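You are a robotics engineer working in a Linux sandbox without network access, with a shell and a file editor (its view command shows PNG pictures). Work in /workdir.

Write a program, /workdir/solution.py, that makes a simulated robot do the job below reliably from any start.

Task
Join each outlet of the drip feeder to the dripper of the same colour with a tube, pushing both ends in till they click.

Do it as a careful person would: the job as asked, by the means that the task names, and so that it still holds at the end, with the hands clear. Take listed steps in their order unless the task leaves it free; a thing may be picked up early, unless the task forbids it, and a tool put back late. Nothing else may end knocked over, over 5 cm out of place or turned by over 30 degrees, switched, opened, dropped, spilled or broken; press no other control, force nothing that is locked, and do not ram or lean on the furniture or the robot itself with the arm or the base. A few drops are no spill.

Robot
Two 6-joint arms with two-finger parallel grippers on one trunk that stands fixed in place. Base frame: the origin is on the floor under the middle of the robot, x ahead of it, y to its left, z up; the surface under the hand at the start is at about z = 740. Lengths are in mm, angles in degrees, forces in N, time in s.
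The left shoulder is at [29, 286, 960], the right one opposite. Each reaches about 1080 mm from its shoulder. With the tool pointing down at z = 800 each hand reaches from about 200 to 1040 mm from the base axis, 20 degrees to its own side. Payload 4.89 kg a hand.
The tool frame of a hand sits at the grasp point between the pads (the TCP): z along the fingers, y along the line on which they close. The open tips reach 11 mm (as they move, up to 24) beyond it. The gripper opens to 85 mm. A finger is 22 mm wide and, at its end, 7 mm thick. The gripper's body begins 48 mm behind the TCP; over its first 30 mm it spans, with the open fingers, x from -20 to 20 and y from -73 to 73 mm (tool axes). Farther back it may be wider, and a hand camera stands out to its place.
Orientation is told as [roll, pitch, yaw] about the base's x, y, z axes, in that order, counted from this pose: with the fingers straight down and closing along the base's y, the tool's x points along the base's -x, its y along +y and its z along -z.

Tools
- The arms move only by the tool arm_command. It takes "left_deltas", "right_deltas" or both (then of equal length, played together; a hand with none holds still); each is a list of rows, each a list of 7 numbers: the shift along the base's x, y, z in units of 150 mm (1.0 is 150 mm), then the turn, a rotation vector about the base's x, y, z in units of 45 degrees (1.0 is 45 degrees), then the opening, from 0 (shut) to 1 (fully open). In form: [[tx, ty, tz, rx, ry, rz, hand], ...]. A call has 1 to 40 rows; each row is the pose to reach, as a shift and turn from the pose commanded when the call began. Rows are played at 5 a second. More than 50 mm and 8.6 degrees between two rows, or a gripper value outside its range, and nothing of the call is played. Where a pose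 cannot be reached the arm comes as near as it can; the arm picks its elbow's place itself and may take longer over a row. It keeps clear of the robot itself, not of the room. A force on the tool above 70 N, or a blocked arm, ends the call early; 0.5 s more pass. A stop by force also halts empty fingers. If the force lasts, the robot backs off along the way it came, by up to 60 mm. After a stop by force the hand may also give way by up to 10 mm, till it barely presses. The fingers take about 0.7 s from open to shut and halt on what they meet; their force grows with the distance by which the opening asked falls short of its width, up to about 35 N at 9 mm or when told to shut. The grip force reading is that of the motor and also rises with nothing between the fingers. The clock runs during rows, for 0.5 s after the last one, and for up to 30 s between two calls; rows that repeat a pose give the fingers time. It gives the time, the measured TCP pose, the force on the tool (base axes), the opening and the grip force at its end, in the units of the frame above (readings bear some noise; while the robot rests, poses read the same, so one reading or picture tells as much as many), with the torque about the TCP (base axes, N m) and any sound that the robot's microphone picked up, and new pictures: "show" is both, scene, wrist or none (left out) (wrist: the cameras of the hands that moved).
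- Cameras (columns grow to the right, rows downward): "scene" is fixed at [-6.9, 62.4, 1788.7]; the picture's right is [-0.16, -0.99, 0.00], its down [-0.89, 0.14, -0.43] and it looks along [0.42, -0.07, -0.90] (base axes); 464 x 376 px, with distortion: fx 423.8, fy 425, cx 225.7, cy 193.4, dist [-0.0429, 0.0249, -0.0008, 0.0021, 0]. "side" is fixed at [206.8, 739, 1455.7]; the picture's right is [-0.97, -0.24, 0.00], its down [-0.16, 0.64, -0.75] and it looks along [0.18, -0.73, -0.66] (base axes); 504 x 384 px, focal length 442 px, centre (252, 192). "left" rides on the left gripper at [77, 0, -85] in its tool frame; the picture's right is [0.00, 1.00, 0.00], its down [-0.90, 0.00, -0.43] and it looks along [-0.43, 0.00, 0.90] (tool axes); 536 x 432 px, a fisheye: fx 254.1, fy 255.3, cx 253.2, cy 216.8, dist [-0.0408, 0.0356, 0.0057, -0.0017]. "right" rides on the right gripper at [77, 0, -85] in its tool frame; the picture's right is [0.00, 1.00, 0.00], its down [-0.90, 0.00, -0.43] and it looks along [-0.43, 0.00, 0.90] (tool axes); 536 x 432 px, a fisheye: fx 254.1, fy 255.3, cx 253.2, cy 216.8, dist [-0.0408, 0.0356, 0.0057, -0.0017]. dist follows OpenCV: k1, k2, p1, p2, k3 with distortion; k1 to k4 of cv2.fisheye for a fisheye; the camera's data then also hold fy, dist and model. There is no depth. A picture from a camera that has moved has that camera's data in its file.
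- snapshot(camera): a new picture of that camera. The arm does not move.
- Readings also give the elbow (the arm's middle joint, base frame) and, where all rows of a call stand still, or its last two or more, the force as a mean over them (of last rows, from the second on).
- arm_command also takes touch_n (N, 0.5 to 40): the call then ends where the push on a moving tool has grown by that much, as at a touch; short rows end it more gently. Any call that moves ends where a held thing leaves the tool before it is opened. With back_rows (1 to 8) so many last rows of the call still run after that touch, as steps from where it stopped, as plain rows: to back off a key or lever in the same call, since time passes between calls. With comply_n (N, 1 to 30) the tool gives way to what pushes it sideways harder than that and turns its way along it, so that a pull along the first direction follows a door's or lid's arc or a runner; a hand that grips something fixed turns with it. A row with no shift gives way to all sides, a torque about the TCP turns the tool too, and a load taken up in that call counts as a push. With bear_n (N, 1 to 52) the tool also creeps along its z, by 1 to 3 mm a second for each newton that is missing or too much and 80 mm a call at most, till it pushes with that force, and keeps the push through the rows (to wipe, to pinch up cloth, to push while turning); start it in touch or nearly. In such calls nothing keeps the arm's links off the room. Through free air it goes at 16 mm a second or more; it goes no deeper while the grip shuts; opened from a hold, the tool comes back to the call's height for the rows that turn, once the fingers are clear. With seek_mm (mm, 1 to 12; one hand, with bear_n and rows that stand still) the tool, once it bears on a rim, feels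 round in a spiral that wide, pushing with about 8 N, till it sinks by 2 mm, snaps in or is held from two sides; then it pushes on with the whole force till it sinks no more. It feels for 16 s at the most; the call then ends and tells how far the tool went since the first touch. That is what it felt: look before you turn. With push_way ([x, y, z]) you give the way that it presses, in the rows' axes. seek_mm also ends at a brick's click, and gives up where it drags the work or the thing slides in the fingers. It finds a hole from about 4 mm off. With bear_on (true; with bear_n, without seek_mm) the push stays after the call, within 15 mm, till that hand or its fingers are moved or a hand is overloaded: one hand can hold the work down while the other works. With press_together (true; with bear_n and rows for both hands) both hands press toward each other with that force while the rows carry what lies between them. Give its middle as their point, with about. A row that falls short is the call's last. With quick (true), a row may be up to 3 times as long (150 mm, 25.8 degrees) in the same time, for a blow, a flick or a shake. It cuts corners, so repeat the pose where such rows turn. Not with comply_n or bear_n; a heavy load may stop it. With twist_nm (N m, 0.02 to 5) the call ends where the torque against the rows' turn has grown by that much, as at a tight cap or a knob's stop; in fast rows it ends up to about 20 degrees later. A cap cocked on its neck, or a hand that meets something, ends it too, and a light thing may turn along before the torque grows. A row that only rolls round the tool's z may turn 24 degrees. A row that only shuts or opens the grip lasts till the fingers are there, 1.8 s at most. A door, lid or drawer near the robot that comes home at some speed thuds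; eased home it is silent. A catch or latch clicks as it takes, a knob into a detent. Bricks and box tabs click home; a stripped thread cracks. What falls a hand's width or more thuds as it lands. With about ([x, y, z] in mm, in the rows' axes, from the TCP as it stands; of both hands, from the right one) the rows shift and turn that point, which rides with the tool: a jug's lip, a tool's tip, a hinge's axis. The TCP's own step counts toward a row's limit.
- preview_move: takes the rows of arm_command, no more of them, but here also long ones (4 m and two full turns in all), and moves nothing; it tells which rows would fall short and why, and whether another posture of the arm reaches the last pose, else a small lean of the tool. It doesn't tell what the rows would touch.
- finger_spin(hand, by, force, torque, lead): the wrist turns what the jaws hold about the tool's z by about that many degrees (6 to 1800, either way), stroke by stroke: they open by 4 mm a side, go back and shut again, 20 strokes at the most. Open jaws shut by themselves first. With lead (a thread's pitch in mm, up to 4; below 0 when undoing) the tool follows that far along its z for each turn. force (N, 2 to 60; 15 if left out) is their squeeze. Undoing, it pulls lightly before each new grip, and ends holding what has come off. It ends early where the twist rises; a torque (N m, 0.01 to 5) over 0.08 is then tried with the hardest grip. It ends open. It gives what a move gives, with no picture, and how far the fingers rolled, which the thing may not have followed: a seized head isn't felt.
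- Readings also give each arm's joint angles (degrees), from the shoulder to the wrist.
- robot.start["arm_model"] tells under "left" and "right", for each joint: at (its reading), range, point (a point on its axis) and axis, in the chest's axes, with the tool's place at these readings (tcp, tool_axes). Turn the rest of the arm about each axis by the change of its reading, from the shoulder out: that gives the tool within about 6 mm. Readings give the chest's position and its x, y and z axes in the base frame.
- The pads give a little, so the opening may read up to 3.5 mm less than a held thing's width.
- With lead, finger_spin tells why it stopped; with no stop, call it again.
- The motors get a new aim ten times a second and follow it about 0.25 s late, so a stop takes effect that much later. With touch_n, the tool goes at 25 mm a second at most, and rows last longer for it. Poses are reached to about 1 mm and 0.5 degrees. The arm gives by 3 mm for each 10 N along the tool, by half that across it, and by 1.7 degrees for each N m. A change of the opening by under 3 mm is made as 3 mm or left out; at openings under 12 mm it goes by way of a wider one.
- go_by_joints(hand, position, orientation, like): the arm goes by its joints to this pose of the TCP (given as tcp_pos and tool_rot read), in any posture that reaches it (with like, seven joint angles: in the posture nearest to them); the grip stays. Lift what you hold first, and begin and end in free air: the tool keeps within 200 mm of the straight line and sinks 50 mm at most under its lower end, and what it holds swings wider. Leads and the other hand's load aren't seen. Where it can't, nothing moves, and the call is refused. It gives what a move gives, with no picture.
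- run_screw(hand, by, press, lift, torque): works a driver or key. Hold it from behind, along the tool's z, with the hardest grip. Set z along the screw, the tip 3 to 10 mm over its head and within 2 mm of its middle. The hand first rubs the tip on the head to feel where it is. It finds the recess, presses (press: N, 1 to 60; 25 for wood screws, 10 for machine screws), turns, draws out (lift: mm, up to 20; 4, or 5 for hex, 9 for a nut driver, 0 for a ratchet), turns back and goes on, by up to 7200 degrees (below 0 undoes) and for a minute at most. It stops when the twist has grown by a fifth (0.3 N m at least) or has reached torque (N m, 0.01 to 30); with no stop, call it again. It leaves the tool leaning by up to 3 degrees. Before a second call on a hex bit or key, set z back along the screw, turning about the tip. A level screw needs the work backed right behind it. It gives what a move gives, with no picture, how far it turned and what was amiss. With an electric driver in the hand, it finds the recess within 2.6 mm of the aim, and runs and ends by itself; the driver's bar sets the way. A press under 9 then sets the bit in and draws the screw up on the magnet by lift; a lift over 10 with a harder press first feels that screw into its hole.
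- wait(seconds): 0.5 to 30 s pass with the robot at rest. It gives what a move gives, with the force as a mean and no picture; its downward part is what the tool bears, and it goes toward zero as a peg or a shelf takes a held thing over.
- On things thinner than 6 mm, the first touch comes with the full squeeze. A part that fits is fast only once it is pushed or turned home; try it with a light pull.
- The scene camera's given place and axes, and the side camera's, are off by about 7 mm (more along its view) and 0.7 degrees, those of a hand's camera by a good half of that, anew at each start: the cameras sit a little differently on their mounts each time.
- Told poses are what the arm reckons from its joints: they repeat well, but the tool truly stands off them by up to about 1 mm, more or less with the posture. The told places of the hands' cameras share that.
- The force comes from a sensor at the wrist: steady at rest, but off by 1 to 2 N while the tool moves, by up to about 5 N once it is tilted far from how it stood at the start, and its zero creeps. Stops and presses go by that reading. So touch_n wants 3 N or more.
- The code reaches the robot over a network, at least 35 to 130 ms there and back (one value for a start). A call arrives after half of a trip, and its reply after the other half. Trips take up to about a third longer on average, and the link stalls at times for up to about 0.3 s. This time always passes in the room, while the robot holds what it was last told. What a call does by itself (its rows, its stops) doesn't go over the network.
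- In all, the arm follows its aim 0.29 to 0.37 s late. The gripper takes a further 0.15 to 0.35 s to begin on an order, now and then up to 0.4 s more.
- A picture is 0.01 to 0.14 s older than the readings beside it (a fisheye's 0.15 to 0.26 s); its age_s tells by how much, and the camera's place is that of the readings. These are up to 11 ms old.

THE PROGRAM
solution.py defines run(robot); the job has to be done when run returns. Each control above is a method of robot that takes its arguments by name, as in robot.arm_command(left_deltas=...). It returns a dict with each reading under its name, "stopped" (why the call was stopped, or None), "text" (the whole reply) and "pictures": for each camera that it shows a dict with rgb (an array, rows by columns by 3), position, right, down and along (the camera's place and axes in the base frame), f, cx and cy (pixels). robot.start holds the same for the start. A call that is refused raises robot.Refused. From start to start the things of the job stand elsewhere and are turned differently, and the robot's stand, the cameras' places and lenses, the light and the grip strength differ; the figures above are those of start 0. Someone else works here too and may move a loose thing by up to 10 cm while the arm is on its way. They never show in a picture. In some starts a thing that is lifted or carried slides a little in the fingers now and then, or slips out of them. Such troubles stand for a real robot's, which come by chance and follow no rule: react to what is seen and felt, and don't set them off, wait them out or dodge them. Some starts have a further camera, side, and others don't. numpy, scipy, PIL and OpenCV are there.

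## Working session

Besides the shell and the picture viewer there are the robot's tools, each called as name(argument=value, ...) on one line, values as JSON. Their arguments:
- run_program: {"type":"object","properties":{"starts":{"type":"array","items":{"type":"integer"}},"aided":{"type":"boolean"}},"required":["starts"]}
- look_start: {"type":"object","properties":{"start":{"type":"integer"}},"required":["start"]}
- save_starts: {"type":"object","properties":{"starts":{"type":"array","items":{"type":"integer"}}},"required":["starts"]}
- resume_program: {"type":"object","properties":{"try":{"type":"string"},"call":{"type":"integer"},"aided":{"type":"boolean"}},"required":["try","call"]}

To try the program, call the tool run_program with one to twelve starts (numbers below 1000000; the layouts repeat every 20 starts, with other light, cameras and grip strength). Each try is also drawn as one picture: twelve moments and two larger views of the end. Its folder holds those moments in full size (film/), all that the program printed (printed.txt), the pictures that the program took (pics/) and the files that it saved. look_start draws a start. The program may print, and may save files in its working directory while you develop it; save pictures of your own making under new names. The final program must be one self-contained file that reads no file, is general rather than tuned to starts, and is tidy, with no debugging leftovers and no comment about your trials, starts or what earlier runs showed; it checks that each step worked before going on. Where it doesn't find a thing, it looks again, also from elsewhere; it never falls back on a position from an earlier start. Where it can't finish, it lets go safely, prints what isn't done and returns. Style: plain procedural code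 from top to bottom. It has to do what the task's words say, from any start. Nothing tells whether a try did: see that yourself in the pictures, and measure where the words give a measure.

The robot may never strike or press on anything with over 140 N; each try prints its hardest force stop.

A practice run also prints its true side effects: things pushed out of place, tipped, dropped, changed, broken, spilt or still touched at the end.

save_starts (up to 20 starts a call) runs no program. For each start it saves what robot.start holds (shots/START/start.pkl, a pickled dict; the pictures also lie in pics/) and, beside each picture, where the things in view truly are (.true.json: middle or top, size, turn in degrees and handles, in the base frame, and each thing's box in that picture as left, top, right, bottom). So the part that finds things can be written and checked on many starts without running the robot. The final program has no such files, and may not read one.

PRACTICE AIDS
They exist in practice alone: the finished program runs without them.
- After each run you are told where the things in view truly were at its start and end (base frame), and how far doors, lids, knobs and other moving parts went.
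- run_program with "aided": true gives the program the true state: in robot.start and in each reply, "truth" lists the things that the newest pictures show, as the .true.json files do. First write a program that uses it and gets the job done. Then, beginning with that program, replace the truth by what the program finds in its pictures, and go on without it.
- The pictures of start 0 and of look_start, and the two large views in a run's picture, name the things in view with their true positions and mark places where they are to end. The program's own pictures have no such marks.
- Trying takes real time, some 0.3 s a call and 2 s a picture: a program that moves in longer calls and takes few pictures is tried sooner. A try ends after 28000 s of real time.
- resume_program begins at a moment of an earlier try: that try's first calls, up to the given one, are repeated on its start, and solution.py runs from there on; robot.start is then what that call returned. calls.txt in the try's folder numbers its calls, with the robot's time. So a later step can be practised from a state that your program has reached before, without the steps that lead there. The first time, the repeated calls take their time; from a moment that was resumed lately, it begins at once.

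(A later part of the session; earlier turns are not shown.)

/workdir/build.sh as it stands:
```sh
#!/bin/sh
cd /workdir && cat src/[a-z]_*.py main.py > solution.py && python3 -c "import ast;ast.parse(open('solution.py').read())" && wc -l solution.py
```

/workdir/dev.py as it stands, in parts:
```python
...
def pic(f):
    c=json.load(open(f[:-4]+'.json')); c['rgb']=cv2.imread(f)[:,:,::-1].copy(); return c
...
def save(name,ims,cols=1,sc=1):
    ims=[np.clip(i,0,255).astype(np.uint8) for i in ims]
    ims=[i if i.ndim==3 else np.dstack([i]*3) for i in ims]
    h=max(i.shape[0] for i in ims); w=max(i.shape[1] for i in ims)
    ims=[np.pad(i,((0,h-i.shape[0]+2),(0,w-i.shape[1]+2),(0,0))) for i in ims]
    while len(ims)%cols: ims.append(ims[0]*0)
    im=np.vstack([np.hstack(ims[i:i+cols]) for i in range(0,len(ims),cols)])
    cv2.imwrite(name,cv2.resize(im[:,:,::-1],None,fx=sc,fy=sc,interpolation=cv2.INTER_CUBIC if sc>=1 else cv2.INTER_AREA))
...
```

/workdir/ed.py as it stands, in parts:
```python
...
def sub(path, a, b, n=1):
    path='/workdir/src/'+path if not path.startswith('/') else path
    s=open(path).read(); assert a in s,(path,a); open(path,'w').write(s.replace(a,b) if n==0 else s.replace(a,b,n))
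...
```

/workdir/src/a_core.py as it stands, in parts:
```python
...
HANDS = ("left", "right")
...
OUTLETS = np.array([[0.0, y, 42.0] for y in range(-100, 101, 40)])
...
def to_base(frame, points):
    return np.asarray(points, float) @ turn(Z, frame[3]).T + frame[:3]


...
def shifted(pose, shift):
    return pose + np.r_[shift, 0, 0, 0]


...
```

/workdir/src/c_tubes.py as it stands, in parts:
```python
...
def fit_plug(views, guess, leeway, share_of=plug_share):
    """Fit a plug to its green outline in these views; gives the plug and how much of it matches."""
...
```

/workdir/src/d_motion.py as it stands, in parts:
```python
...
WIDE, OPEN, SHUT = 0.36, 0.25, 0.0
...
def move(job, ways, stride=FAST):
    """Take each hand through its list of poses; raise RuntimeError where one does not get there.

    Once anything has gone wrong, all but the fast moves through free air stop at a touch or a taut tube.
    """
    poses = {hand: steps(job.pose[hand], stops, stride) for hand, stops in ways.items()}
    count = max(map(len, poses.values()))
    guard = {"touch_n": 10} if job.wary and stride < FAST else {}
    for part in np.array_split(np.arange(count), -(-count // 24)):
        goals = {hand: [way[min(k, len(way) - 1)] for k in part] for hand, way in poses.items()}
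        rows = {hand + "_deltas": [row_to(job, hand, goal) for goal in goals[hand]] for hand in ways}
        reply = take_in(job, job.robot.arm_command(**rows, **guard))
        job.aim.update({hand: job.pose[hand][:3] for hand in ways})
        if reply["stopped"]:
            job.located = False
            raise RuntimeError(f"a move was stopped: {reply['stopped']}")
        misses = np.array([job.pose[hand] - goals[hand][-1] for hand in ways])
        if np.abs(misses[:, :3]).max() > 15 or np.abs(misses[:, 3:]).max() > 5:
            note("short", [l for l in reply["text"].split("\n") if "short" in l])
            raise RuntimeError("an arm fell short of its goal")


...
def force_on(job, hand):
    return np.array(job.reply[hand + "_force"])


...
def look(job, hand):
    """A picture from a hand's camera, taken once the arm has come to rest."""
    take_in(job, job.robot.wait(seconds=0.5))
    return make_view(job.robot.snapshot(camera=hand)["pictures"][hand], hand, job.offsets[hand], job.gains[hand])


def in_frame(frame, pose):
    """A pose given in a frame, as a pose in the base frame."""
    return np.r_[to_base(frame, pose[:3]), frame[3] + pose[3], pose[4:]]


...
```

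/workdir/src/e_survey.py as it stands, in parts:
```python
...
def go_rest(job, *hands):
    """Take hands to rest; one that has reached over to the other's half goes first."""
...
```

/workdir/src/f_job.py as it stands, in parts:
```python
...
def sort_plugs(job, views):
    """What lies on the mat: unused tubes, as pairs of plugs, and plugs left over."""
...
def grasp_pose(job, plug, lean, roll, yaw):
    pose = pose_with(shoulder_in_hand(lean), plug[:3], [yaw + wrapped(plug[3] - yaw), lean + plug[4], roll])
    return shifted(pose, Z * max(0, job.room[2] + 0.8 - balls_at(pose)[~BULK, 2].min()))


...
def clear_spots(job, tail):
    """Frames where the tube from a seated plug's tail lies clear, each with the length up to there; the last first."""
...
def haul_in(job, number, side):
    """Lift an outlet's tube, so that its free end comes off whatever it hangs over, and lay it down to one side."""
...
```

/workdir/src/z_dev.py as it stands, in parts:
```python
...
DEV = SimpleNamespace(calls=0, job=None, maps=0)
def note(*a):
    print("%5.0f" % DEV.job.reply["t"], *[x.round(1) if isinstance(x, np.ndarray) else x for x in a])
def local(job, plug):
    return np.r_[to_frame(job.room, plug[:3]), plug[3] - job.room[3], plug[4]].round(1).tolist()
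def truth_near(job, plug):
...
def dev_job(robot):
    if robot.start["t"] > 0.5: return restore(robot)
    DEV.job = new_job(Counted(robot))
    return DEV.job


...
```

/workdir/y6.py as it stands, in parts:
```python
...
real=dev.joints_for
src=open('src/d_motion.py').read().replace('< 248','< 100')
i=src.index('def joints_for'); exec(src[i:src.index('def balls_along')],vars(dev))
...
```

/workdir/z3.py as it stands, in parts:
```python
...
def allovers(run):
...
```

```bash
cd /workdir; for i in 4 8; do echo "== $i"; grep -vE "push |survey |^\.\.\.|drippers |checkpoint|probe|socket|in hand|  hold|heard" runs/038_start$i/printed.txt | cut -c1-150 | tail -62; done
```

```text
== 4
  167 dripper 2 yaw 52.5 room 13 swing 130
  206 over 5 tubes sure 0.91 []
  206 pick [-145.1, 97.9, 6.5, 89.5, -0.0] left 15 0 92.63436418672404
  214   fit [-145.4, 98.5, 7.1, 89.4, -0.4] match 0.90
  221   near [-145.3, 99.0, 6.5, 89.3, -0.6] match 0.92
  221   near flat [-145.3, 99.4, 6.5, 89.4, 1.4] match 0.92
  223   down [-0.2 -0.2  0.2 -0.1 -0.3 -0.2] [ 0.5 -0.4  0.5]
  224   grip 13.3 [ 0.5 -0.4  0.5]
  224   held [-14.3   0.   25.6 180.   14.7] y 0.0
  226 outlet 4 50 55
  263 over 4 tubes sure 0.90 [[-197.9, 166.8, 6.5, 85.6, -0.0]]
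  263 pick [-197.9, 166.8, 6.5, 85.6, -0.0] left 32 0 88.81561838398568
  271   fit [-197.6, 166.9, 7.5, 84.3, 0.5] match 0.88
  275   near [-198.0, 166.1, 7.6, 85.1, -3.0] match 0.89
  275   near flat [-197.8, 167.2, 7.0, 84.8, -1.0] match 0.89
  278   down [-0.1  0.   0.1 -0.   0.2 -0.1] [ 1.  -0.9  0.6]
  279   grip 13.3 [ 1.1 -0.7  0.7]
  279   held [-10.4  -0.   30.9 180.   32.2] y -0.1
  280 dripper 0 yaw 52.5 room 12 swing 240
  322 over 4 tubes sure 0.92 []
  322 pick [-57.5, -186.1, 6.5, 89.7, -0.0] right 15 0 92.85331933028266
  330   fit [-58.1, -186.5, 8.5, 88.8, -2.7] match 0.89
  337   near [-57.7, -185.3, 7.3, 89.1, -1.1] match 0.92
  337   near flat [-57.6, -184.7, 6.9, 89.3, 0.9] match 0.92
  339   down [ 0.6 -0.   0.3  0.  -0.1  0. ] [-0.7  0.  -0.2]
  340   grip 13.3 [-0.5  0.2  0.1]
  340   held [-14.2   0.   25.1 180.   14.9] y 0.6
  342 outlet 0 50 55
  380 over 3 tubes sure 0.80 [[-144.8, -43.1, 6.5, 89.6, 0.0]]
  380 drag right [-144.9  -54.1   24. ] [ -90.1 -389.2   26. ] yaw -87 to 83 tilt 0
  391   grip 12.9 [-0.7 -0.1  3. ]
  426 over 3 tubes sure 0.89 [[-141.7, -417.3, 6.5, -119.4, 0.0]]
  426 pick [-141.7, -417.3, 6.5, -119.4, 0.0] right 32 0 -116.22046351278786
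  434   fit [-141.6, -416.0, 8.7, -121.3, 3.4] match 0.88
  442   near [-141.2, -417.2, 6.2, -119.6, -1.3] match 0.89
  442   near flat [-141.4, -417.5, 6.4, -119.9, 0.7] match 0.87
Trouble: a move was stopped: stopped in row 3 (right hand): the force on the tool changed by as much as was asked; the commanded pose now lies on the 
  511 over 3 tubes sure 0.90 [[-141.6, -417.0, 6.5, -119.6, -0.0]]
  511 pick [-141.6, -417.0, 6.5, -119.6, -0.0] right 32 0 -116.38791705391793
  519   fit [-141.3, -415.8, 9.0, -121.0, 2.0] match 0.86
  526   near [-141.0, -416.9, 6.4, -119.8, -1.3] match 0.89
  526   near flat [-141.2, -417.3, 6.5, -120.1, 0.7] match 0.87
Trouble: a move was stopped: stopped in row 3 (right hand): the force on the tool changed by as much as was asked; the commanded pose now lies on the 
  595 over 3 tubes sure 0.89 [[-141.4, -417.4, 6.5, -118.7, -0.0]]
  595 pick [-141.4, -417.4, 6.5, -118.7, -0.0] right 32 0 -115.50416913822797
  603   fit [-141.4, -415.9, 8.9, -121.3, 3.5] match 0.87
  610   near [-141.2, -416.9, 6.7, -119.9, -1.4] match 0.88
  610   near flat [-141.4, -417.4, 6.6, -120.0, 0.6] match 0.87
Trouble: a move was stopped: stopped in row 3 (right hand): the force on the tool changed by as much as was asked; the commanded pose now lies on the 
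  678 over 3 tubes sure 0.90 [[-141.3, -417.2, 6.5, -118.9, -0.0]]
  678 pick [-141.3, -417.2, 6.5, -118.9, -0.0] right 32 0 -115.76302631992716
  687   fit [-141.5, -416.4, 8.1, -121.3, 2.9] match 0.88
  694   near [-141.2, -417.3, 6.4, -119.7, -1.0] match 0.88
  694   near flat [-141.4, -417.6, 6.4, -120.1, 1.0] match 0.87
Trouble: a move was stopped: stopped in row 3 (right hand): the force on the tool changed by as much as was asked; the commanded pose now lies on the 
  763 over 3 tubes sure 0.89 [[-141.6, -417.0, 6.5, -119.8, -0.0]]
  763 pick [-141.6, -417.0, 6.5, -119.8, -0.0] right 32 0 -116.5822662679341
  771   fit [-141.2, -415.8, 8.8, -121.3, 2.7] match 0.86
  779   near [-140.9, -416.9, 6.7, -120.1, -1.5] match 0.88
  779   near flat [-141.1, -417.3, 6.6, -120.3, 0.5] match 0.86
Trouble: a move was stopped: stopped in row 3 (right hand): the force on the tool changed by as much as was asked; the commanded pose now lies on the 
  788 filled [0, 3, 4, 6, 8]
== 8
  508 over 3 tubes sure -0.10 []
  514 over 3 tubes sure -0.17 []
  520 over 3 tubes sure -0.17 []
  520   space 0.18
  525 haul [-187.6 -318.1    0. ] 276.00000000000006 318.0
  525 drag right [-188.8 -306.9   26.4] [-183.5 -297.4   28.4] yaw 93 to 82 tilt -28
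  536   grip 4.1 [-1.8  2.   2. ]
Trouble: a move was stopped: stopped in row 12 (right hand): the force on the tool changed by as much as was asked; the commanded pose now lies on the
  669 over 3 tubes sure -0.11 []
  675 over 3 tubes sure -0.09 []
  681 over 3 tubes sure -0.16 []
  687 over 3 tubes sure -0.18 []
  687   space 0.17
  691 haul [-188.2 -313.3    0. ] 281.9556391453888 318.0
  691 drag right [-190.5 -302.3   26.4] [-183.2 -297.    28.4] yaw 99 to 82 tilt -28
  703   grip 4.1 [-1.9  1.8  1.2]
  741 over 3 tubes sure -0.21 []
  746 over 3 tubes sure -0.09 []
  752 over 3 tubes sure -0.19 []
  758 over 3 tubes sure -0.17 []
  758   space 0.16
  762 haul [-189.  -316.1    0. ] 275.9556391453889 318.0
  762 drag right [-190.1 -304.9   26.4] [-183.2 -297.    28.4] yaw 93 to 82 tilt -28
  774   grip 4.1 [-2.8  2.2  1.6]
Trouble: a move was stopped: stopped in row 12 (right hand): the force on the tool changed by as much as was asked; the commanded pose now lies on the
  906 over 3 tubes sure -0.16 []
  911 over 3 tubes sure -0.08 []
  917 over 3 tubes sure -0.17 []
  922 over 3 tubes sure -0.17 []
  922   space 0.15
  928 haul [-188.9 -312.7    0. ] 281.9676168811707 318.0
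  928 drag right [-191.2 -301.7   26.4] [-183.1 -297.1   28.4] yaw 99 to 82 tilt -28
  938   grip 4.1 [-1.9  1.1  0.8]
Trouble: a move was stopped: stopped in row 24 (right hand): the force on the tool changed by as much as was asked; the commanded pose now lies on the
 1071 over 3 tubes sure -0.09 []
 1076 over 3 tubes sure -0.09 []
 1082 over 3 tubes sure -0.14 []
 1088 over 3 tubes sure -0.16 []
 1088   space 0.18
 1093 haul [-189.1 -311.9    0. ] 281.9117643781825 318.0
 1093 drag right [-191.4 -300.9   26.4] [-183.3 -296.8   28.4] yaw 99 to 82 tilt -28
 1104   grip 4.1 [-1.7  1.5  1.3]
Trouble: a move was stopped: stopped in row 24 (right hand): the force on the tool changed by as much as was asked; the commanded pose now lies on the
 1235 over 3 tubes sure -0.07 []
 1241 over 3 tubes sure -0.09 []
 1247 over 3 tubes sure -0.14 []
 1254 over 3 tubes sure -0.15 []
 1254   space 0.14
 1258 haul [-188.8 -311.6    0. ] 281.93672802187797 318.0
 1258 drag right [-191.1 -300.5   26.4] [-183.1 -296.9   28.4] yaw 99 to 82 tilt -28
 1271   grip 4.1 [-1.8  2.6  1.7]
Trouble: a move was stopped: stopped in row 1 (right hand): the force on the tool changed by as much as was asked; the commanded pose now lies on the 
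 1349 over 3 tubes sure -0.06 []
 1354 over 3 tubes sure -0.09 []
 1359 over 3 tubes sure -0.13 []
 1365 over 3 tubes sure -0.15 []
 1365   space 0.17
 1371 haul [-187.9 -310.9    0. ] 281.9073289676271 318.0
 1371 drag right [-190.2 -299.8   26.4] [-183.4 -296.8   28.4] yaw 99 to 82 tilt -28
 1382   grip 4.1 [-1.4  1.5  1.4]
Trouble: a move was stopped: stopped in row 24 (right hand): the force on the tool changed by as much as was asked; the commanded pose now lies on the
 1451 filled [0, 3, 4, 6, 8]
```

```bash
cd /workdir; for d in runs/033_start* runs/038_start0 runs/038_start11; do awk '/ pick /{p=$0} /  down /{n=split($0,a,"["); f=a[n]; gsub("]","",f); split(f,b," "); m=sqrt(b[1]^2+b[2]^2+b[3]^2); if (m>4.5) print FILENAME, substr(p,1,70), "|", $0}' $d/printed.txt; done | cut -c6-200 | head -50; sed -n '/injected drop/,+12p' runs/038_start2/printed.txt | cut -c1-160
```

```text
033_start117/printed.txt   315 pick [-139.1, -417.8, 6.5, -118.7, -0.0] right 36 0 -118.0895696 |   328   down [-0.   0.2  2.8  0.1  0.4  0. ] [-0.8 -0.7  8.2]
Trouble: injected drop
   89 over 6 tubes sure 0.92 []
   89 pick [-36.3, 59.1, 6.5, 74.5, -0.0] left 15 -16 72.41041421740752
   98   fit [-37.5, 60.4, 8.2, 75.5, -0.5] match 0.87
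  105   near [-37.2, 60.9, 7.9, 76.7, 1.6] match 0.91
  105   near flat [-36.8, 61.8, 7.2, 77.4, 3.6] match 0.91
  107   down [ 0.3  0.5  0.2 -0.  -0.3 -0.3] [ 1.  -0.4  0.8]
Trouble: a move was stopped: stopped in row 1 (left hand): the held thing left the tool; the commanded pose is now the measured one
  166 survey 18 miss 0.07 [ 624.7 -169.   749.6   -2.2] {'left': array([-0.8,  2.7, -0.2,  0.7,  0. , -0.1]), 'right': array([ 3.3, -1.2,  8. , -0.2, -0.1, -0.3
  166 survey 41 miss 0.15 [ 625.1 -169.   749.3   -2.1] {'left': array([-0.8,  2.7, -0.2,  0.7,  0. , -0.1]), 'right': array([ 3.3, -1.2,  8. , -0.2, -0.1, -0.3
  166 survey 41 miss 0.14 [ 625.1 -169.   749.3   -2.1] {'left': array([-0.8,  2.7, -0.2,  0.7,  0. , -0.1]), 'right': array([ 3.3, -1.2,  8. , -0.2, -0.1, -0.3
  166 drippers [[30.9, 205.3, 81.2], [31.1, 285.4, 81.2], [31.5, 365.4, 81.0], [29.9, -205.2, 81.2], [30.0, -285.7, 81.2], [30.0, -365.5, 81.3]] [4 5 3 1 0 2] w
  166 checkpoint call 140
```

View /workdir/runs/038_start8/film.png

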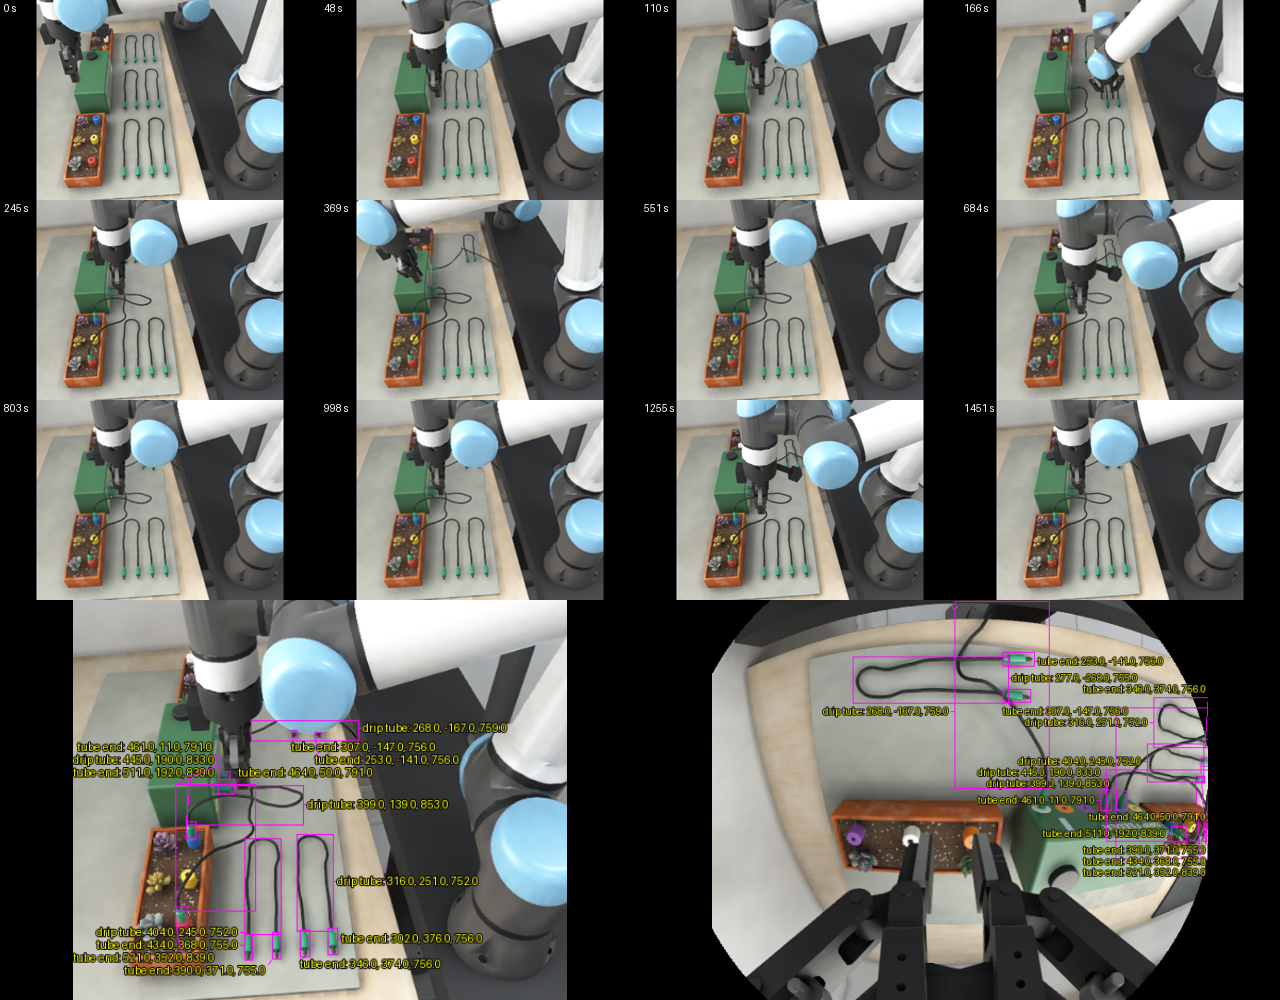

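```bash
cd /workdir; awk '$2>425 && $2<450' runs/038_start4/calls.txt; ls runs/038_start4/state*; cp main.py main_keep.py; cat > main.py <<'E'
def run(robot):
    job = dev_job(robot)
    hand = "right"
    job.grip[hand] = OPEN
    view = look(job, hand)
    guess = in_frame(job.room, np.array([-141.4, -417.5, 6.4, -119.9, 0.7]))
    plug, match = fit_plug([view], guess, [6, 6, 0.02, 15, 0.02])
    note(local(job, plug), match, truth_near(job, plug), job.joints[hand])
    pose = grasp_pose(job, plug, 32, 0, -116.2)
    for h in (16, 10, 7, 5, 3.5, 2, 1, 0):
        move(job, {hand: [shifted(pose, h * Z)]}, 9)
        note(h, (job.pose[hand] - pose) @ np.eye(6), force_on(job, hand), job.reply["right_moment"], job.joints[hand])
        if h in (7, 3.5, 0): look(job, hand); note(truth_near(job, plug))
    robot.snapshot(camera="scene")
    for k in range(2):
        move(job, {hand: [shifted(pose, 22 * Z)]}, 9)
        job.wary = True
        try: move(job, {hand: [shifted(pose, 16 * Z), pose]}, 9)
        except RuntimeError as e: print(e)
        job.wary = False
        note((job.pose[hand] - pose), force_on(job, hand))
E
./build.sh; echo /workdir/runs/038_start4/ > resume.txt
```

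```text
304 425.1 s wait
305 425.2 s snapshot
306 426.3 s wait
307 426.4 s snapshot
308 428.1 s snapshot
309 428.4 s preview_move
310 433.4 s arm_command
311 434.5 s wait
312 434.6 s snapshot
313 440.4 s arm_command
314 441.5 s wait
315 441.6 s snapshot
316 443.9 s arm_command
317 445.1 s arm_command
318 446.0 s arm_command
runs/038_start4/state_053.pkl
runs/038_start4/state_089.pkl
runs/038_start4/state_178.pkl
runs/038_start4/state_215.pkl
runs/038_start4/state_252.pkl
runs/038_start4/state_288.pkl
runs/038_start4/state_302.pkl
runs/038_start4/state_373.pkl
runs/038_start4/state_443.pkl
runs/038_start4/state_513.pkl
runs/038_start4/state_583.pkl
1599 solution.py
```

resume_program(try="038_start4", call=313, aided=true)

```text
start 4: the program crashed; ended at 445 s after 3 calls; force stops 0; side effects: none; picture: runs/039_start4/film.png
truly, at the start (base frame, mm): drip tube middle [299.0, 209.0, 752.0]; tube end middle [270.0, 332.0, 755.0], turned 44.0 degrees; tube end middle [314.0, 335.0, 755.0], turned 35.0 degrees; drip tube middle [316.0, -75.0, 752.0]; tube end middle [287.0, 48.0, 755.0], turned 44.0 degrees; tube end middle [331.0, 50.0, 755.0], turned 35.0 degrees; drip tube middle [332.0, -360.0, 752.0]; tube end middle [303.0, -237.0, 755.0], turned 44.0 degrees; tube end middle [347.0, -234.0, 755.0], turned 35.0 degrees; drip tube middle [387.0, 214.0, 752.0]; tube end middle [358.0, 337.0, 755.0], turned 44.0 degrees; tube end middle [402.0, 340.0, 755.0], turned 35.0 degrees; drip tube middle [403.0, -70.0, 752.0]; tube end middle [374.0, 53.0, 755.0], turned 44.0 degrees; tube end middle [418.0, 56.0, 755.0], turned 35.0 degrees; drip tube middle [420.0, -355.0, 752.0]
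truly, at the end (base frame, mm): drip tube middle [300.0, 209.0, 752.0]; tube end middle [270.0, 332.0, 756.0], turned 18.0 degrees; tube end middle [314.0, 335.0, 756.0], turned 20.0 degrees; drip tube middle [395.0, 106.0, 856.0]; tube end middle [500.0, 174.0, 840.0], turned -118.0 degrees; tube end middle [469.0, 28.0, 791.0], turned 167.0 degrees; drip tube middle [328.0, -359.0, 752.0]; tube end middle [303.0, -237.0, 756.0], turned 37.0 degrees; tube end middle [328.0, -234.0, 756.0], turned 44.0 degrees; drip tube middle [387.0, 214.0, 752.0]; tube end middle [358.0, 337.0, 755.0], turned 44.0 degrees; tube end middle [402.0, 340.0, 756.0], turned 28.0 degrees; drip tube middle [433.0, 163.0, 835.0]; tube end middle [490.0, 334.0, 839.0], turned -133.0 degrees; tube end middle [471.0, -11.0, 791.0], turned 87.0 degrees; drip tube middle [439.0, -271.0, 762.0]
  440 restored /workdir/runs/038_start4/state_302.pkl
  442 [-141.5, -417.8, 6.4, -119.6, 0.7] 0.8763895246670285 (no truth) [ -3.5  13.6 139.2 136.1 121.6 119.4]
  445 short ['right hand out of reach, approached as far as the arm can: row 13 (row 13: joint 6 at its end (1 is at the shoulder); short by 2.0 mm and 7.0 degrees)']
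Traceback (most recent call last):
  File "solution.py", line 1589, in run
    move(job, {hand: [shifted(pose, h * Z)]}, 9)
    ~~~~^^^^^^^^^^^^^^^^^^^^^^^^^^^^^^^^^^^^^^^^
  File "solution.py", line 670, in move
    raise RuntimeError("an arm fell short of its goal")
RuntimeError: an arm fell short of its goal
```

```bash
cd /workdir; sed -i 's/    job.grip\[hand\] = OPEN/    job.grip[hand] = OPEN; job.wary = False; job.pose[hand][3] = wrapped(job.pose[hand][3])/' main.py; ./build.sh
```

```text
1599 solution.py
```

resume_program(try="038_start4", call=313, aided=true)

```text
start 4: the program ran to its end; ended at 459 s after 21 calls; force stops 0; side effects: dr tube2 is still touched; picture: runs/040_start4/film.png
truly, at the start (base frame, mm): drip tube middle [299.0, 209.0, 752.0]; tube end middle [270.0, 332.0, 755.0], turned 44.0 degrees; tube end middle [314.0, 335.0, 755.0], turned 35.0 degrees; drip tube middle [316.0, -75.0, 752.0]; tube end middle [287.0, 48.0, 755.0], turned 44.0 degrees; tube end middle [331.0, 50.0, 755.0], turned 35.0 degrees; drip tube middle [332.0, -360.0, 752.0]; tube end middle [303.0, -237.0, 755.0], turned 44.0 degrees; tube end middle [347.0, -234.0, 755.0], turned 35.0 degrees; drip tube middle [387.0, 214.0, 752.0]; tube end middle [358.0, 337.0, 755.0], turned 44.0 degrees; tube end middle [402.0, 340.0, 755.0], turned 35.0 degrees; drip tube middle [403.0, -70.0, 752.0]; tube end middle [374.0, 53.0, 755.0], turned 44.0 degrees; tube end middle [418.0, 56.0, 755.0], turned 35.0 degrees; drip tube middle [420.0, -355.0, 752.0]
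truly, at the end (base frame, mm): drip tube middle [300.0, 209.0, 752.0]; tube end middle [270.0, 332.0, 756.0], turned 18.0 degrees; tube end middle [314.0, 335.0, 756.0], turned 20.0 degrees; drip tube middle [395.0, 106.0, 856.0]; tube end middle [500.0, 174.0, 840.0], turned -118.0 degrees; tube end middle [469.0, 28.0, 791.0], turned 167.0 degrees; drip tube middle [329.0, -360.0, 752.0]; tube end middle [303.0, -237.0, 756.0], turned 158.0 degrees; tube end middle [328.0, -235.0, 756.0], turned -173.0 degrees; drip tube middle [387.0, 214.0, 752.0]; tube end middle [358.0, 337.0, 755.0], turned 44.0 degrees; tube end middle [402.0, 340.0, 756.0], turned 28.0 degrees; drip tube middle [433.0, 163.0, 835.0]; tube end middle [490.0, 334.0, 839.0], turned -133.0 degrees; tube end middle [471.0, -11.0, 791.0], turned 87.0 degrees; drip tube middle [439.0, -271.0, 762.0]
  440 restored /workdir/runs/038_start4/state_302.pkl
  442 [-141.5, -417.8, 6.4, -119.5, 0.7] 0.8778482090536551 (no truth) [ -3.5  13.6 139.2 136.1 121.6 119.4]
  443 16 [ 0.2 -0.1 16.2  0.1  0.1  0. ] [-0.8  1.1  1.9] [0.06, -0.11, 0.11] [ -4.7  13.5 141.5 141.7 120.3 115.1]
  444 10 [ 0.3  0.  10.   0.   0.2  0.1] [-0.8  0.9  2.1] [0.08, -0.14, 0.14] [ -4.7  14.7 141.7 143.1 120.4 115.2]
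  445 7 [ 0.1  0.   7.   0.1 -0.3  0.2] [-0.7  0.2  2.3] [0.2, -0.13, 0.06] [ -4.9  15.1 142.  144.3 120.  114.7]
  446 (no truth)
  447 5 [-0.8  0.4  4.7  0.1  0.1 -0.4] [-0.5  0.2  2.2] [0.19, -0.13, 0.05] [ -4.7  15.7 141.7 143.8 120.2 115. ]
  448 3.5 [ 0.5  0.   4.4 -0.5 -0.3  0.3] [-2.2  0.9  3.6] [0.07, -0.12, 0.12] [ -5.   15.7 141.9 144.6 119.9 115.3]
  449 (no truth)
  450 2 [ 0.5  0.1  3.7  0.1 -0.2  0. ] [-0.9  2.4 10.2] [0.21, -0.02, 0.05] [ -4.9  15.9 141.9 144.9 120.  114.7]
  450 1 [ 0.2  0.4  3.1  0.1  0.4 -0.3] [-0.1  1.5 16.8] [0.27, 0.12, 0.01] [ -4.6  16.2 141.6 144.2 120.4 115.2]
  451 0 [0.5 0.1 2.8 0.2 0.  0. ] [-0.9  2.3 24.7] [0.38, 0.22, 0.02] [ -4.8  16.2 141.8 144.8 120.2 114.9]
  452 (no truth)
a move was stopped: stopped in row 3 (right hand): the force on the tool changed by as much as was asked; the commanded pose now lies on the row's line, as far along as the tool got
  456 [ 0.3 -0.7  4.1  0.1  0.   0.1] [-1.4  0.7  5.3]
a move was stopped: stopped in row 3 (right hand): the force on the tool changed by as much as was asked; the commanded pose now lies on the row's line, as far along as the tool got
  458 [ 0.2  0.7  4.   0.1  0.1 -0.2] [0.1 0.5 6.9]
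```

```bash
cd /workdir; ls runs/040_start4/pics/*.png; python3 - <<'E'
from dev import *
fs=sorted(glob.glob('runs/040_start4/pics/*right.png'))
save('v/a.png',[pic(f)['rgb'][130:330,130:390] for f in fs],2,2.4)
E
grep -A5 "pick .*-41[0-9].*right" runs/038_start0/printed.txt runs/033_start10[24]/printed.txt | cut -c1-170
```

```text
runs/040_start4/pics/357_right.png
runs/040_start4/pics/362_right.png
runs/040_start4/pics/366_right.png
runs/040_start4/pics/371_right.png
runs/040_start4/pics/372_scene.png
```

View /workdir/v/a.png

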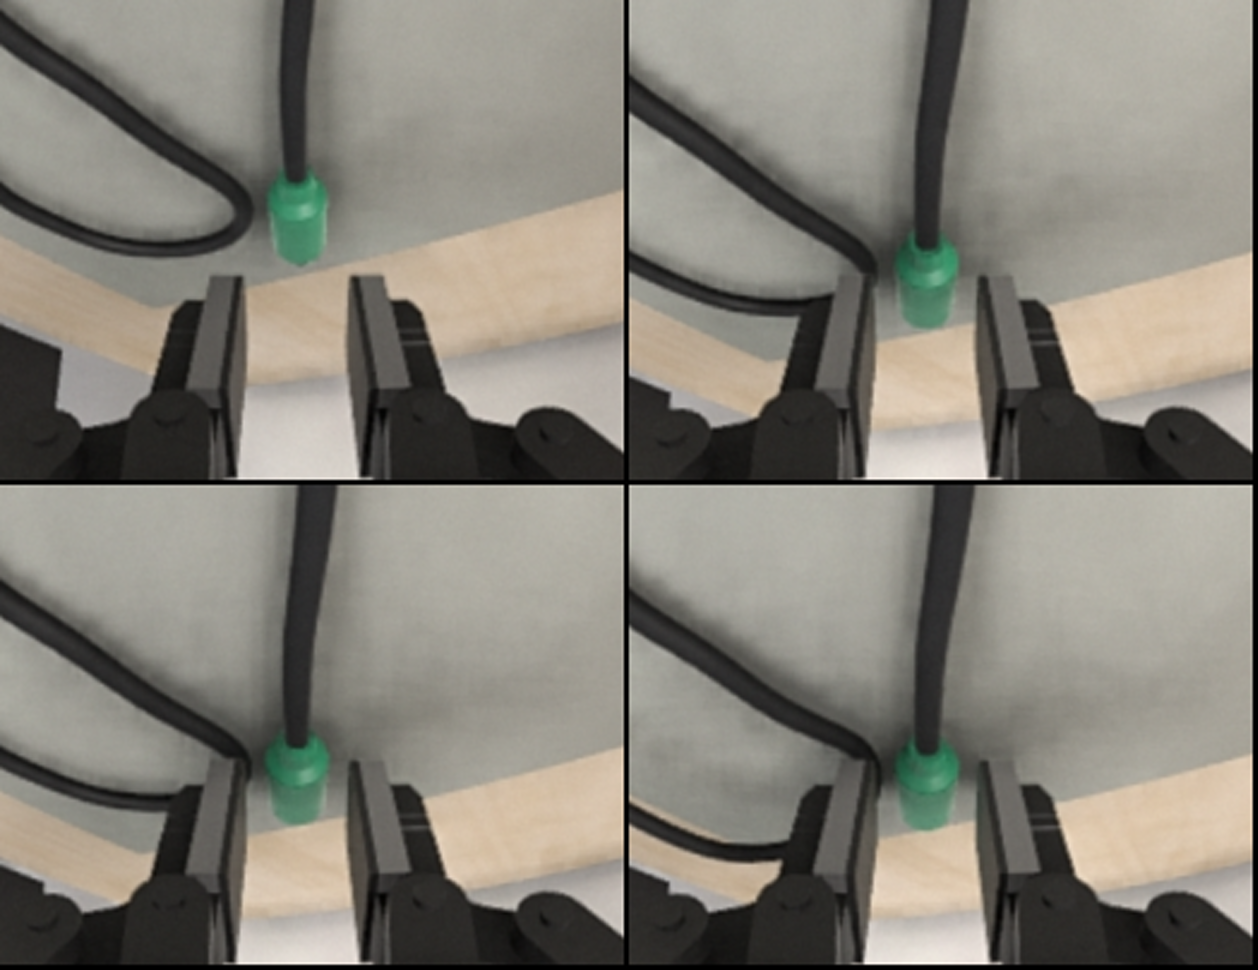

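View /workdir/runs/040_start4/film.png

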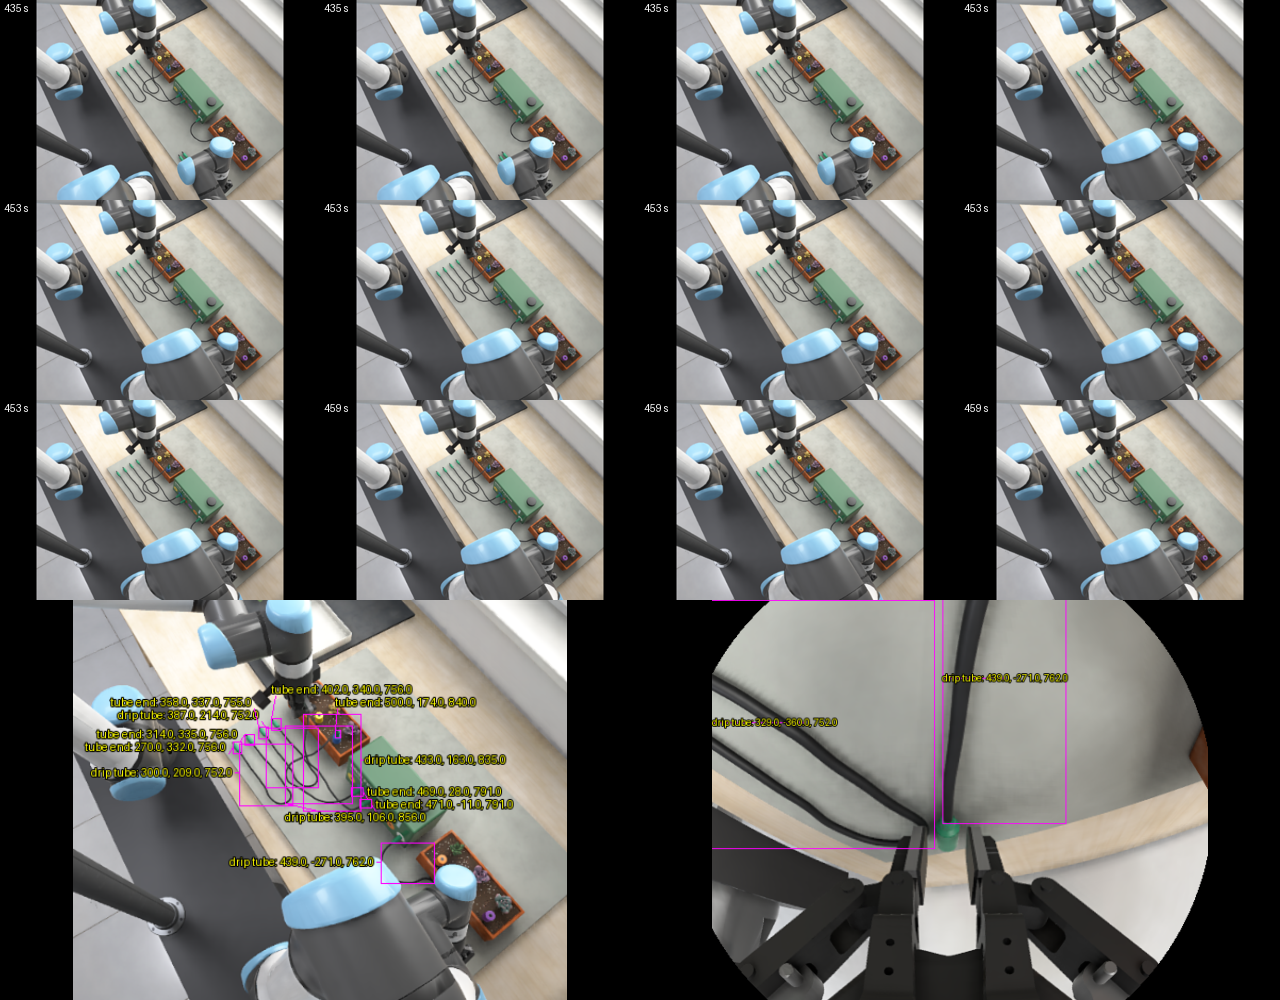

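```bash
cd /workdir; cp main_keep.py main.py; for d in runs/03[238]_start*; do awk -v d=$d '/ pick \[[-0-9.]*, -[34][0-9][0-9]/{if (!n++) {p=$3 $4 $6; w=1}} /  down /{if (w) {print substr(d,6), p, $0; w=0}} /Trouble/{if (w) {print substr(d,6), p, "T"; w=0}}' $d/printed.txt; done | cut -c1-130
```

```text
032_start1000 [-124.0,-421.8,-112.2,   329   down [ 0.1 -0.   0.1 -0.1  0.2  0.1] [-0.8  0.3  0.7]
032_start123403 [-134.5,-419.3,-115.5,   340   down [ 0.   0.1  0.4  0.  -0.  -0.2] [-0.7 -1.6  0.1]
032_start2002 [-120.0,-425.4,-110.7,   342   down [-0.3  0.3  0.1 -0.1  0.1 -0.1] [ 1.5 -0.5 -1.6]
032_start234510 [-120.3,-426.7,-110.5,   344   down [-0.4  0.1  0.1 -0.4  0.1  0.1] [0.2 1.9 1.7]
032_start3003 [-130.2,-420.3,-113.7,   343   down [-1.1  0.3  0.2 -0.2 -0.  -0. ] [ 0.3 -2.3  1.6]
032_start345602 [-122.7,-422.9,-111.2,   324   down [-0.3  0.6  0.4 -0.  -0.2  0.2] [-0.3  3.   1.1]
032_start4010 [-123.5,-424.8,-111.4,   316   down [-0.4 -0.5  0.1  0.2  0.1  0.3] [-0.3 -0.4 -0.5]
032_start456717 [-123.6,-420.4,-111.7,   332   down [-0.5 -0.1  0.1 -0.2  0.1 -0.3] [ 0.4  0.3 -1.9]
032_start5013 [-124.2,-420.6,-112.0,   332   down [-0.1  0.2  0.3 -0.1  0.  -0.1] [-0.1 -0.1  0.1]
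032_start6017 [-125.7,-419.8,-113.1,   320   down [-0.5 -0.6  0.5 -0.1  0.1  0.3] [-0.5  1.2  1.2]
032_start7018 [-122.3,-424.0,-110.2,   315   down [-0.1 -0.9  0.4 -0.1  0.1  0. ] [ 0.4 -0.7  0.3]
032_start8019 [-122.3,-424.7,-111.3,   334   down [ 0.1 -0.1 -0.4 -0.3  0.3  0. ] [ 0.4  0.8 -1.4]
033_start102 [-122.3,-425.1,-111.3,   354   down [ 0.2 -0.7  0.5 -0.2 -0.1 -0.1] [-1.   2.2  1.9]
033_start104 [-123.7,-421.4,-111.7,   327   down [-0.3 -0.   0.1  0.2 -0.   0.4] [ 1.4  1.2 -1.5]
033_start106 [-121.6,-423.7,-110.8,   324   down [ 0.4 -0.3  0.6  0.2 -0.1  0. ] [-0.6 -1.   1.6]
033_start108 [-124.5,-421.1,-112.4,   340   down [-0.  -0.2  0.7  0.1 -0.3  0.2] [-0.5  0.7  0. ]
033_start109 [-123.3,-422.7,-112.2,   342   down [ 0.1  0.6 -0.2 -0.  -0.2 -0.3] [0.3 0.1 0.5]
033_start111 [-125.1,-420.9,-112.3,   344   down [-0.1 -0.6  0.5  0.1 -0.   0. ] [ 0.2 -1.2  0.6]
033_start112 [-139.7,-417.8,-118.6,   337   down [ 0.1 -0.9  0.7  0.1  0.1  0. ] [-0.7 -2.   3.4]
033_start114 [-125.0,-421.3,-113.1,   325   down [ 0.8 -0.2  0.3 -0.   0.1 -0.2] [1.2 0.3 0.9]
033_start115 [-117.9,-426.9,-109.0,   344   down [-0.3 -0.6  0.1 -0.   0.1  0.3] [-0.5 -0.6  1. ]
033_start116 [-134.6,-419.4,-115.4,   340   down [-0.   0.3 -0.2  0.2  0.1 -0.3] [ 1.5 -1.2  0.2]
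033_start117 [-139.1,-417.8,-118.7,   328   down [-0.   0.2  2.8  0.1  0.4  0. ] [-0.8 -0.7  8.2]
033_start119 [-123.4,-421.3,-111.2,   346   down [-0.2 -0.4  0.5  0.2  0.2  0. ] [-2.  -1.7  1.1]
038_start0 [-123.4,-421.0,-112.1,   387   down [-0.1  0.1  0.2 -0.1 -0.2 -0.2] [-2.  -1.8  0.9]
038_start1 [-138.6,-417.3,-118.7,   446   down [ 1.   0.2  0.4 -0.5  0.1  0. ] [-2.2 -0.6  3.4]
038_start10 [-119.8,-426.1,-109.9,   314   down [-0.3 -0.3  0.3 -0.1  0.3  0.3] [ 0.2 -1.4  0.8]
038_start11 [-123.2,-423.5,-111.6,   385   down [ 0.1  0.   0.1  0.1  0.  -0.2] [-0.5  0.2 -0.2]
038_start2 [-119.7,-421.8,-111.1,   533   down [ 0.2  0.1  0.2 -0.1  0.2 -0. ] [-0.4 -0.4  1.2]
038_start3 [-121.7,-421.2,-112.9,   386   down [ 0.3 -0.1 -0.  -0.2 -0.1  0.1] [ 1.2 -0.3 -0.7]
038_start4 [-141.7,-417.3,-119.4, T
038_start5 [-123.7,-421.8,-114.5,   533   down [ 0.5 -0.5  0.2  0.1 -0.2  0. ] [0.1 0.3 0.6]
038_start6 [-123.6,-425.0,-112.1,   352   down [ 0.3 -0.3 -0.2  0.2  0.2 -0.3] [ 0.5 -1.1 -1.1]
038_start7 [-120.1,-426.1,-109.8,   311   down [ 0.1 -0.3  0.3  0.1  0.1 -0.2] [-0.4 -0.6 -1.9]
038_start9 [-137.5,-417.2,-118.1,   454   down [-0.2 -0.1  0.5 -0.1  0.1  0.2] [-0.2 -1.  -0.1]
```

```bash
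cd /workdir; for i in 1 2 5; do echo == $i; grep -B5 "Trouble: a move" runs/038_start$i/printed.txt | grep -E "pick|drag|near flat|Trouble" | cut -c1-110; done; sed -n '/^  806 drip/,+25p' runs/038_start1/printed.txt | cut -c1-140
```

```text
== 1
  496 drag right [-188.7 -208.1   24. ] [-165.  -67.   26.] yaw 87 to 86 tilt 0
Trouble: a move was stopped: stopped in row 3 (right hand): the force on the tool changed by as much as was as
  575 drag right [-189.  -197.3   24. ] [-164.2  -55.7   26.1] yaw 86 to 86 tilt 0
Trouble: a move was stopped: stopped in row 3 (right hand): the force on the tool changed by as much as was as
  654 drag right [-188.8 -197.4   24. ] [-164.1  -55.8   26.2] yaw 87 to 86 tilt 0
Trouble: a move was stopped: stopped in row 3 (right hand): the force on the tool changed by as much as was as
  733 drag right [-188.9 -197.1   24. ] [-164.3  -55.8   26.1] yaw 86 to 86 tilt 0
Trouble: a move was stopped: stopped in row 3 (right hand): the force on the tool changed by as much as was as
== 2
   89 pick [-36.3, 59.1, 6.5, 74.5, -0.0] left 15 -16 72.41041421740752
  105   near flat [-36.8, 61.8, 7.2, 77.4, 3.6] match 0.91
Trouble: a move was stopped: stopped in row 1 (left hand): the held thing left the tool; the commanded pose is
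  580 drag right [-188.8 -196.2   24. ] [-164.8  -55.9   25.7] yaw 88 to 88 tilt 0
Trouble: a move was stopped: stopped in row 3 (right hand): the force on the tool changed by as much as was as
== 5
  426 drag right [-180.4 -196.9   29. ] [ -90.1 -389.2   26. ] yaw -55 to 83 tilt 0
Trouble: a move was stopped: stopped in row 3 (right hand): the force on the tool changed by as much as was as
  599 drag right [-190.2 -228.8   24. ] [-164.1  -89.1   26.2] yaw -93 to -87 tilt 0
Trouble: a move was stopped: stopped in row 3 (right hand): the force on the tool changed by as much as was as
  688 drag right [-194.4 -228.5   24. ] [-164.1  -89.    26.1] yaw -88 to -87 tilt 0
Trouble: a move was stopped: stopped in row 3 (right hand): the force on the tool changed by as much as was as
  777 drag right [-195.1 -227.9   24. ] [-164.3  -88.9   26.2] yaw -83 to -87 tilt 0
Trouble: a move was stopped: stopped in row 3 (right hand): the force on the tool changed by as much as was as
  869 drag right [-198.3 -228.4   24. ] [-164.3  -89.    26.2] yaw -83 to -87 tilt 0
Trouble: a move was stopped: stopped in row 3 (right hand): the force on the tool changed by as much as was as
  806 drippers [[31.8, 202.8, 81.3], [30.2, 284.9, 81.0], [33.7, 366.8, 81.3], [28.7, -205.7, 81.4], [30.0, -285.2, 81.3], [28.6, -365.3, 81
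  806 checkpoint call 561
  812 over 3 tubes sure 0.92 []
  812 drag right [-188.9 -197.2   24. ] [-164.1  -55.9   26.1] yaw 87 to 86 tilt 0
  822   grip 12.8 [-0.1 -0.3  1.8]
  834 checkpoint call 573
  840 over 3 tubes sure 0.94 []
  840 pick [-103.3, -64.2, 6.5, 79.8, 0.0] right 15 0 75.97137540736452
  847   fit [-103.2, -63.0, 6.0, 79.7, 0.4] match 0.87
  854   near [-103.5, -63.2, 5.6, 78.9, -5.7] match 0.91
  854   near flat [-103.5, -63.3, 6.0, 78.9, -3.7] match 0.90
  856   down [ 0.   0.1  0.3 -0.  -0.   0.2] [ 0.7 -1.2  1.7]
  858   grip 12.8 [ 0.3 -1.   1.6]
  858   held [-14.2  -0.   25.2 180.   15. ] y -0.1
  860 outlet 1 50 55
  870   in hand [ 0.   0.   1.7 -0.  -1.2] tip 1.5 match 0.78
  870   socket [ 0.   0.  -0.7] clarity 0.36 drift -0.0
  877   hold [-4.3  7.9 38.1] [ 75. -40. 125.] -15 15
  877   probe [0. 0.] 0
  881   push 0 0 depth 1.5 load 2.4 [-1.9 -0.3] False
  882   push 0 0 depth 3.2 load 5.1 [-0.9  0.7] False
  883   push 0 0 depth 5.0 load 8.2 [ 1.8 -0.1] False
  884   push 0 0 depth 5.8 load 11.7 [ 1.2 -0.7] False
  885   push 0 0 depth 6.8 load 16.1 [ 2.7 -0.6] False
  886   push 0 0 depth 8.0 load 19.2 [0.4 0.6] False
  887   heard snap
```

```bash
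cd /workdir; python3 - <<'E'
from ed import *
sub('d_motion.py','guard = {"touch_n": 10} if','guard = {"touch_n": 10 if job.carrier else 35} if')
E
cat > z8.py <<'E'
from z3 import *
import x3
dev.note=print
exec(open('src/c_tubes.py').read(),vars(dev))
ims=[]
for run,outlet,side,sel in (('038_start8',0,-1,slice(0,4)),('038_start6',1,-1,slice(0,1)),('038_start7',5,1,slice(0,4)),('036_start6017',5,1,slice(0,0))):
  if sel.stop==0: continue
  for job,V,t in [x for x in allovers(run) if len(x[1])>2 and len(x[0].filled)%2][sel]:
    mats=[sort_plugs(job,V[k:k+2]) for k in range(0,len(V),2)]; job.mat=max(mats,key=lambda m:m.sure); job.f=0; job.tubegrip=True
    job.mat.views=V; go_rest(job,*HANDS); print(run,t,len(job.mat.tubes))
    try: haul_in(job,outlet,side)
    except RuntimeError as e: print('TROUBLE',e)
    S=clear_spots(job,to_base(job.feeder,OUTLETS[outlet]-28*X)); b,path=DEV.path
    im=np.dstack([255-b*300]*3).clip(0,255).astype(np.uint8).copy(); c=lambda p: tuple(int(a) for a in ((p[:2]-job.mat.points[0,0,:2])/1.5)[::-1])
    for p in path: cv2.circle(im,c(p),1,(255,0,0),-1)
    for s,l in S: cv2.circle(im,c(s),3,(0,160,0),1)
    ims.append(im[:250,330:680] if side>0 else im[:250,50:400])
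save('v/a.png',ims,3,1.2)
E
OMP_NUM_THREADS=1 python3 z8.py 2>&1 | tail -40; sed -n '/injected drop/,+14p' runs/038_start8/printed.txt | cut -c1-150
```

```text
038_start8 376.7 3
haul [-146.22 -345.34    0.  ] 264.0 318.0
drag right [-145.05 -334.13   26.35] [-183.47 -297.38   28.35] yaw 81 to 82 tilt -28
  grip 4.5 [0 0 0]
038_start8 450.5 3
haul [-190.81 -319.85    0.  ] 276.00000000000006 318.0
drag right [-191.99 -308.64   26.35] [-183.47 -297.38   28.35] yaw 93 to 82 tilt -28
  grip 4.5 [0 0 0]
038_start8 521.7 3
haul [-187.63 -318.07    0.  ] 276.00000000000006 318.0
drag right [-188.81 -306.86   26.35] [-183.47 -297.38   28.35] yaw 93 to 82 tilt -28
  grip 4.5 [0 0 0]
038_start8 688.2 3
haul [-188.21 -313.3     0.  ] 281.9556391453888 318.0
drag right [-190.55 -302.28   26.35] [-183.2  -296.99   28.35] yaw 99 to 82 tilt -28
  grip 4.5 [0 0 0]
038_start6 871.3 0
TROUBLE the free end of a tube could not be reached
038_start7 566.4 1
haul [-213.47  160.95    0.  ] 54.00000000000002 240.0
drag left [-213.47  160.95   24.  ] [-146.08  257.44   26.  ] yaw 52 to 93 tilt 0
  grip 4.5 [0 0 0]
038_start7 596.6 1
haul [-212.48  162.24    0.  ] 60.00000000000001 234.0
drag left [-212.48  162.24   24.  ] [-143.13  253.5    26.  ] yaw 58 to 93 tilt 0
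  grip 4.5 [0 0 0]
038_start7 736.0 1
haul [-168.91  193.64    0.  ] 5.928065282651012 288.0
drag left [-168.91  193.64   24.  ] [-168.26  289.35   26.  ] yaw 4 to 93 tilt 0
  grip 4.5 [0 0 0]
Trouble: injected drop
  319 over 3 tubes sure 0.77 [[-272.4, -110.8, 6.5, 307.0, 0.0]]
  319 haul [-197.1 -208.2    0. ] 107.99999999999983 318.0
  319 haul [-124.  -235.6    0. ] 263.9999999999999 210.0
  319 drag right [-124.  -235.6   24. ] [-131.3 -237.8   26. ] yaw 81 to 82 tilt 0
  330   grip 3.5 [ 0.3 -0.3  1.5]
  353 checkpoint call 282
  360 over 3 tubes sure -0.09 []
  364 over 3 tubes sure -0.06 []
  370 over 3 tubes sure -0.15 []
  375 over 3 tubes sure -0.07 []
  375   space 0.08
  380 haul [-146.2 -345.3    0. ] 264.0 318.0
  380 drag right [-145.  -334.1   26.4] [-183.5 -297.4   28.4] yaw 81 to 82 tilt -28
  392   grip 4.1 [-2.9  1.7  3. ]
```

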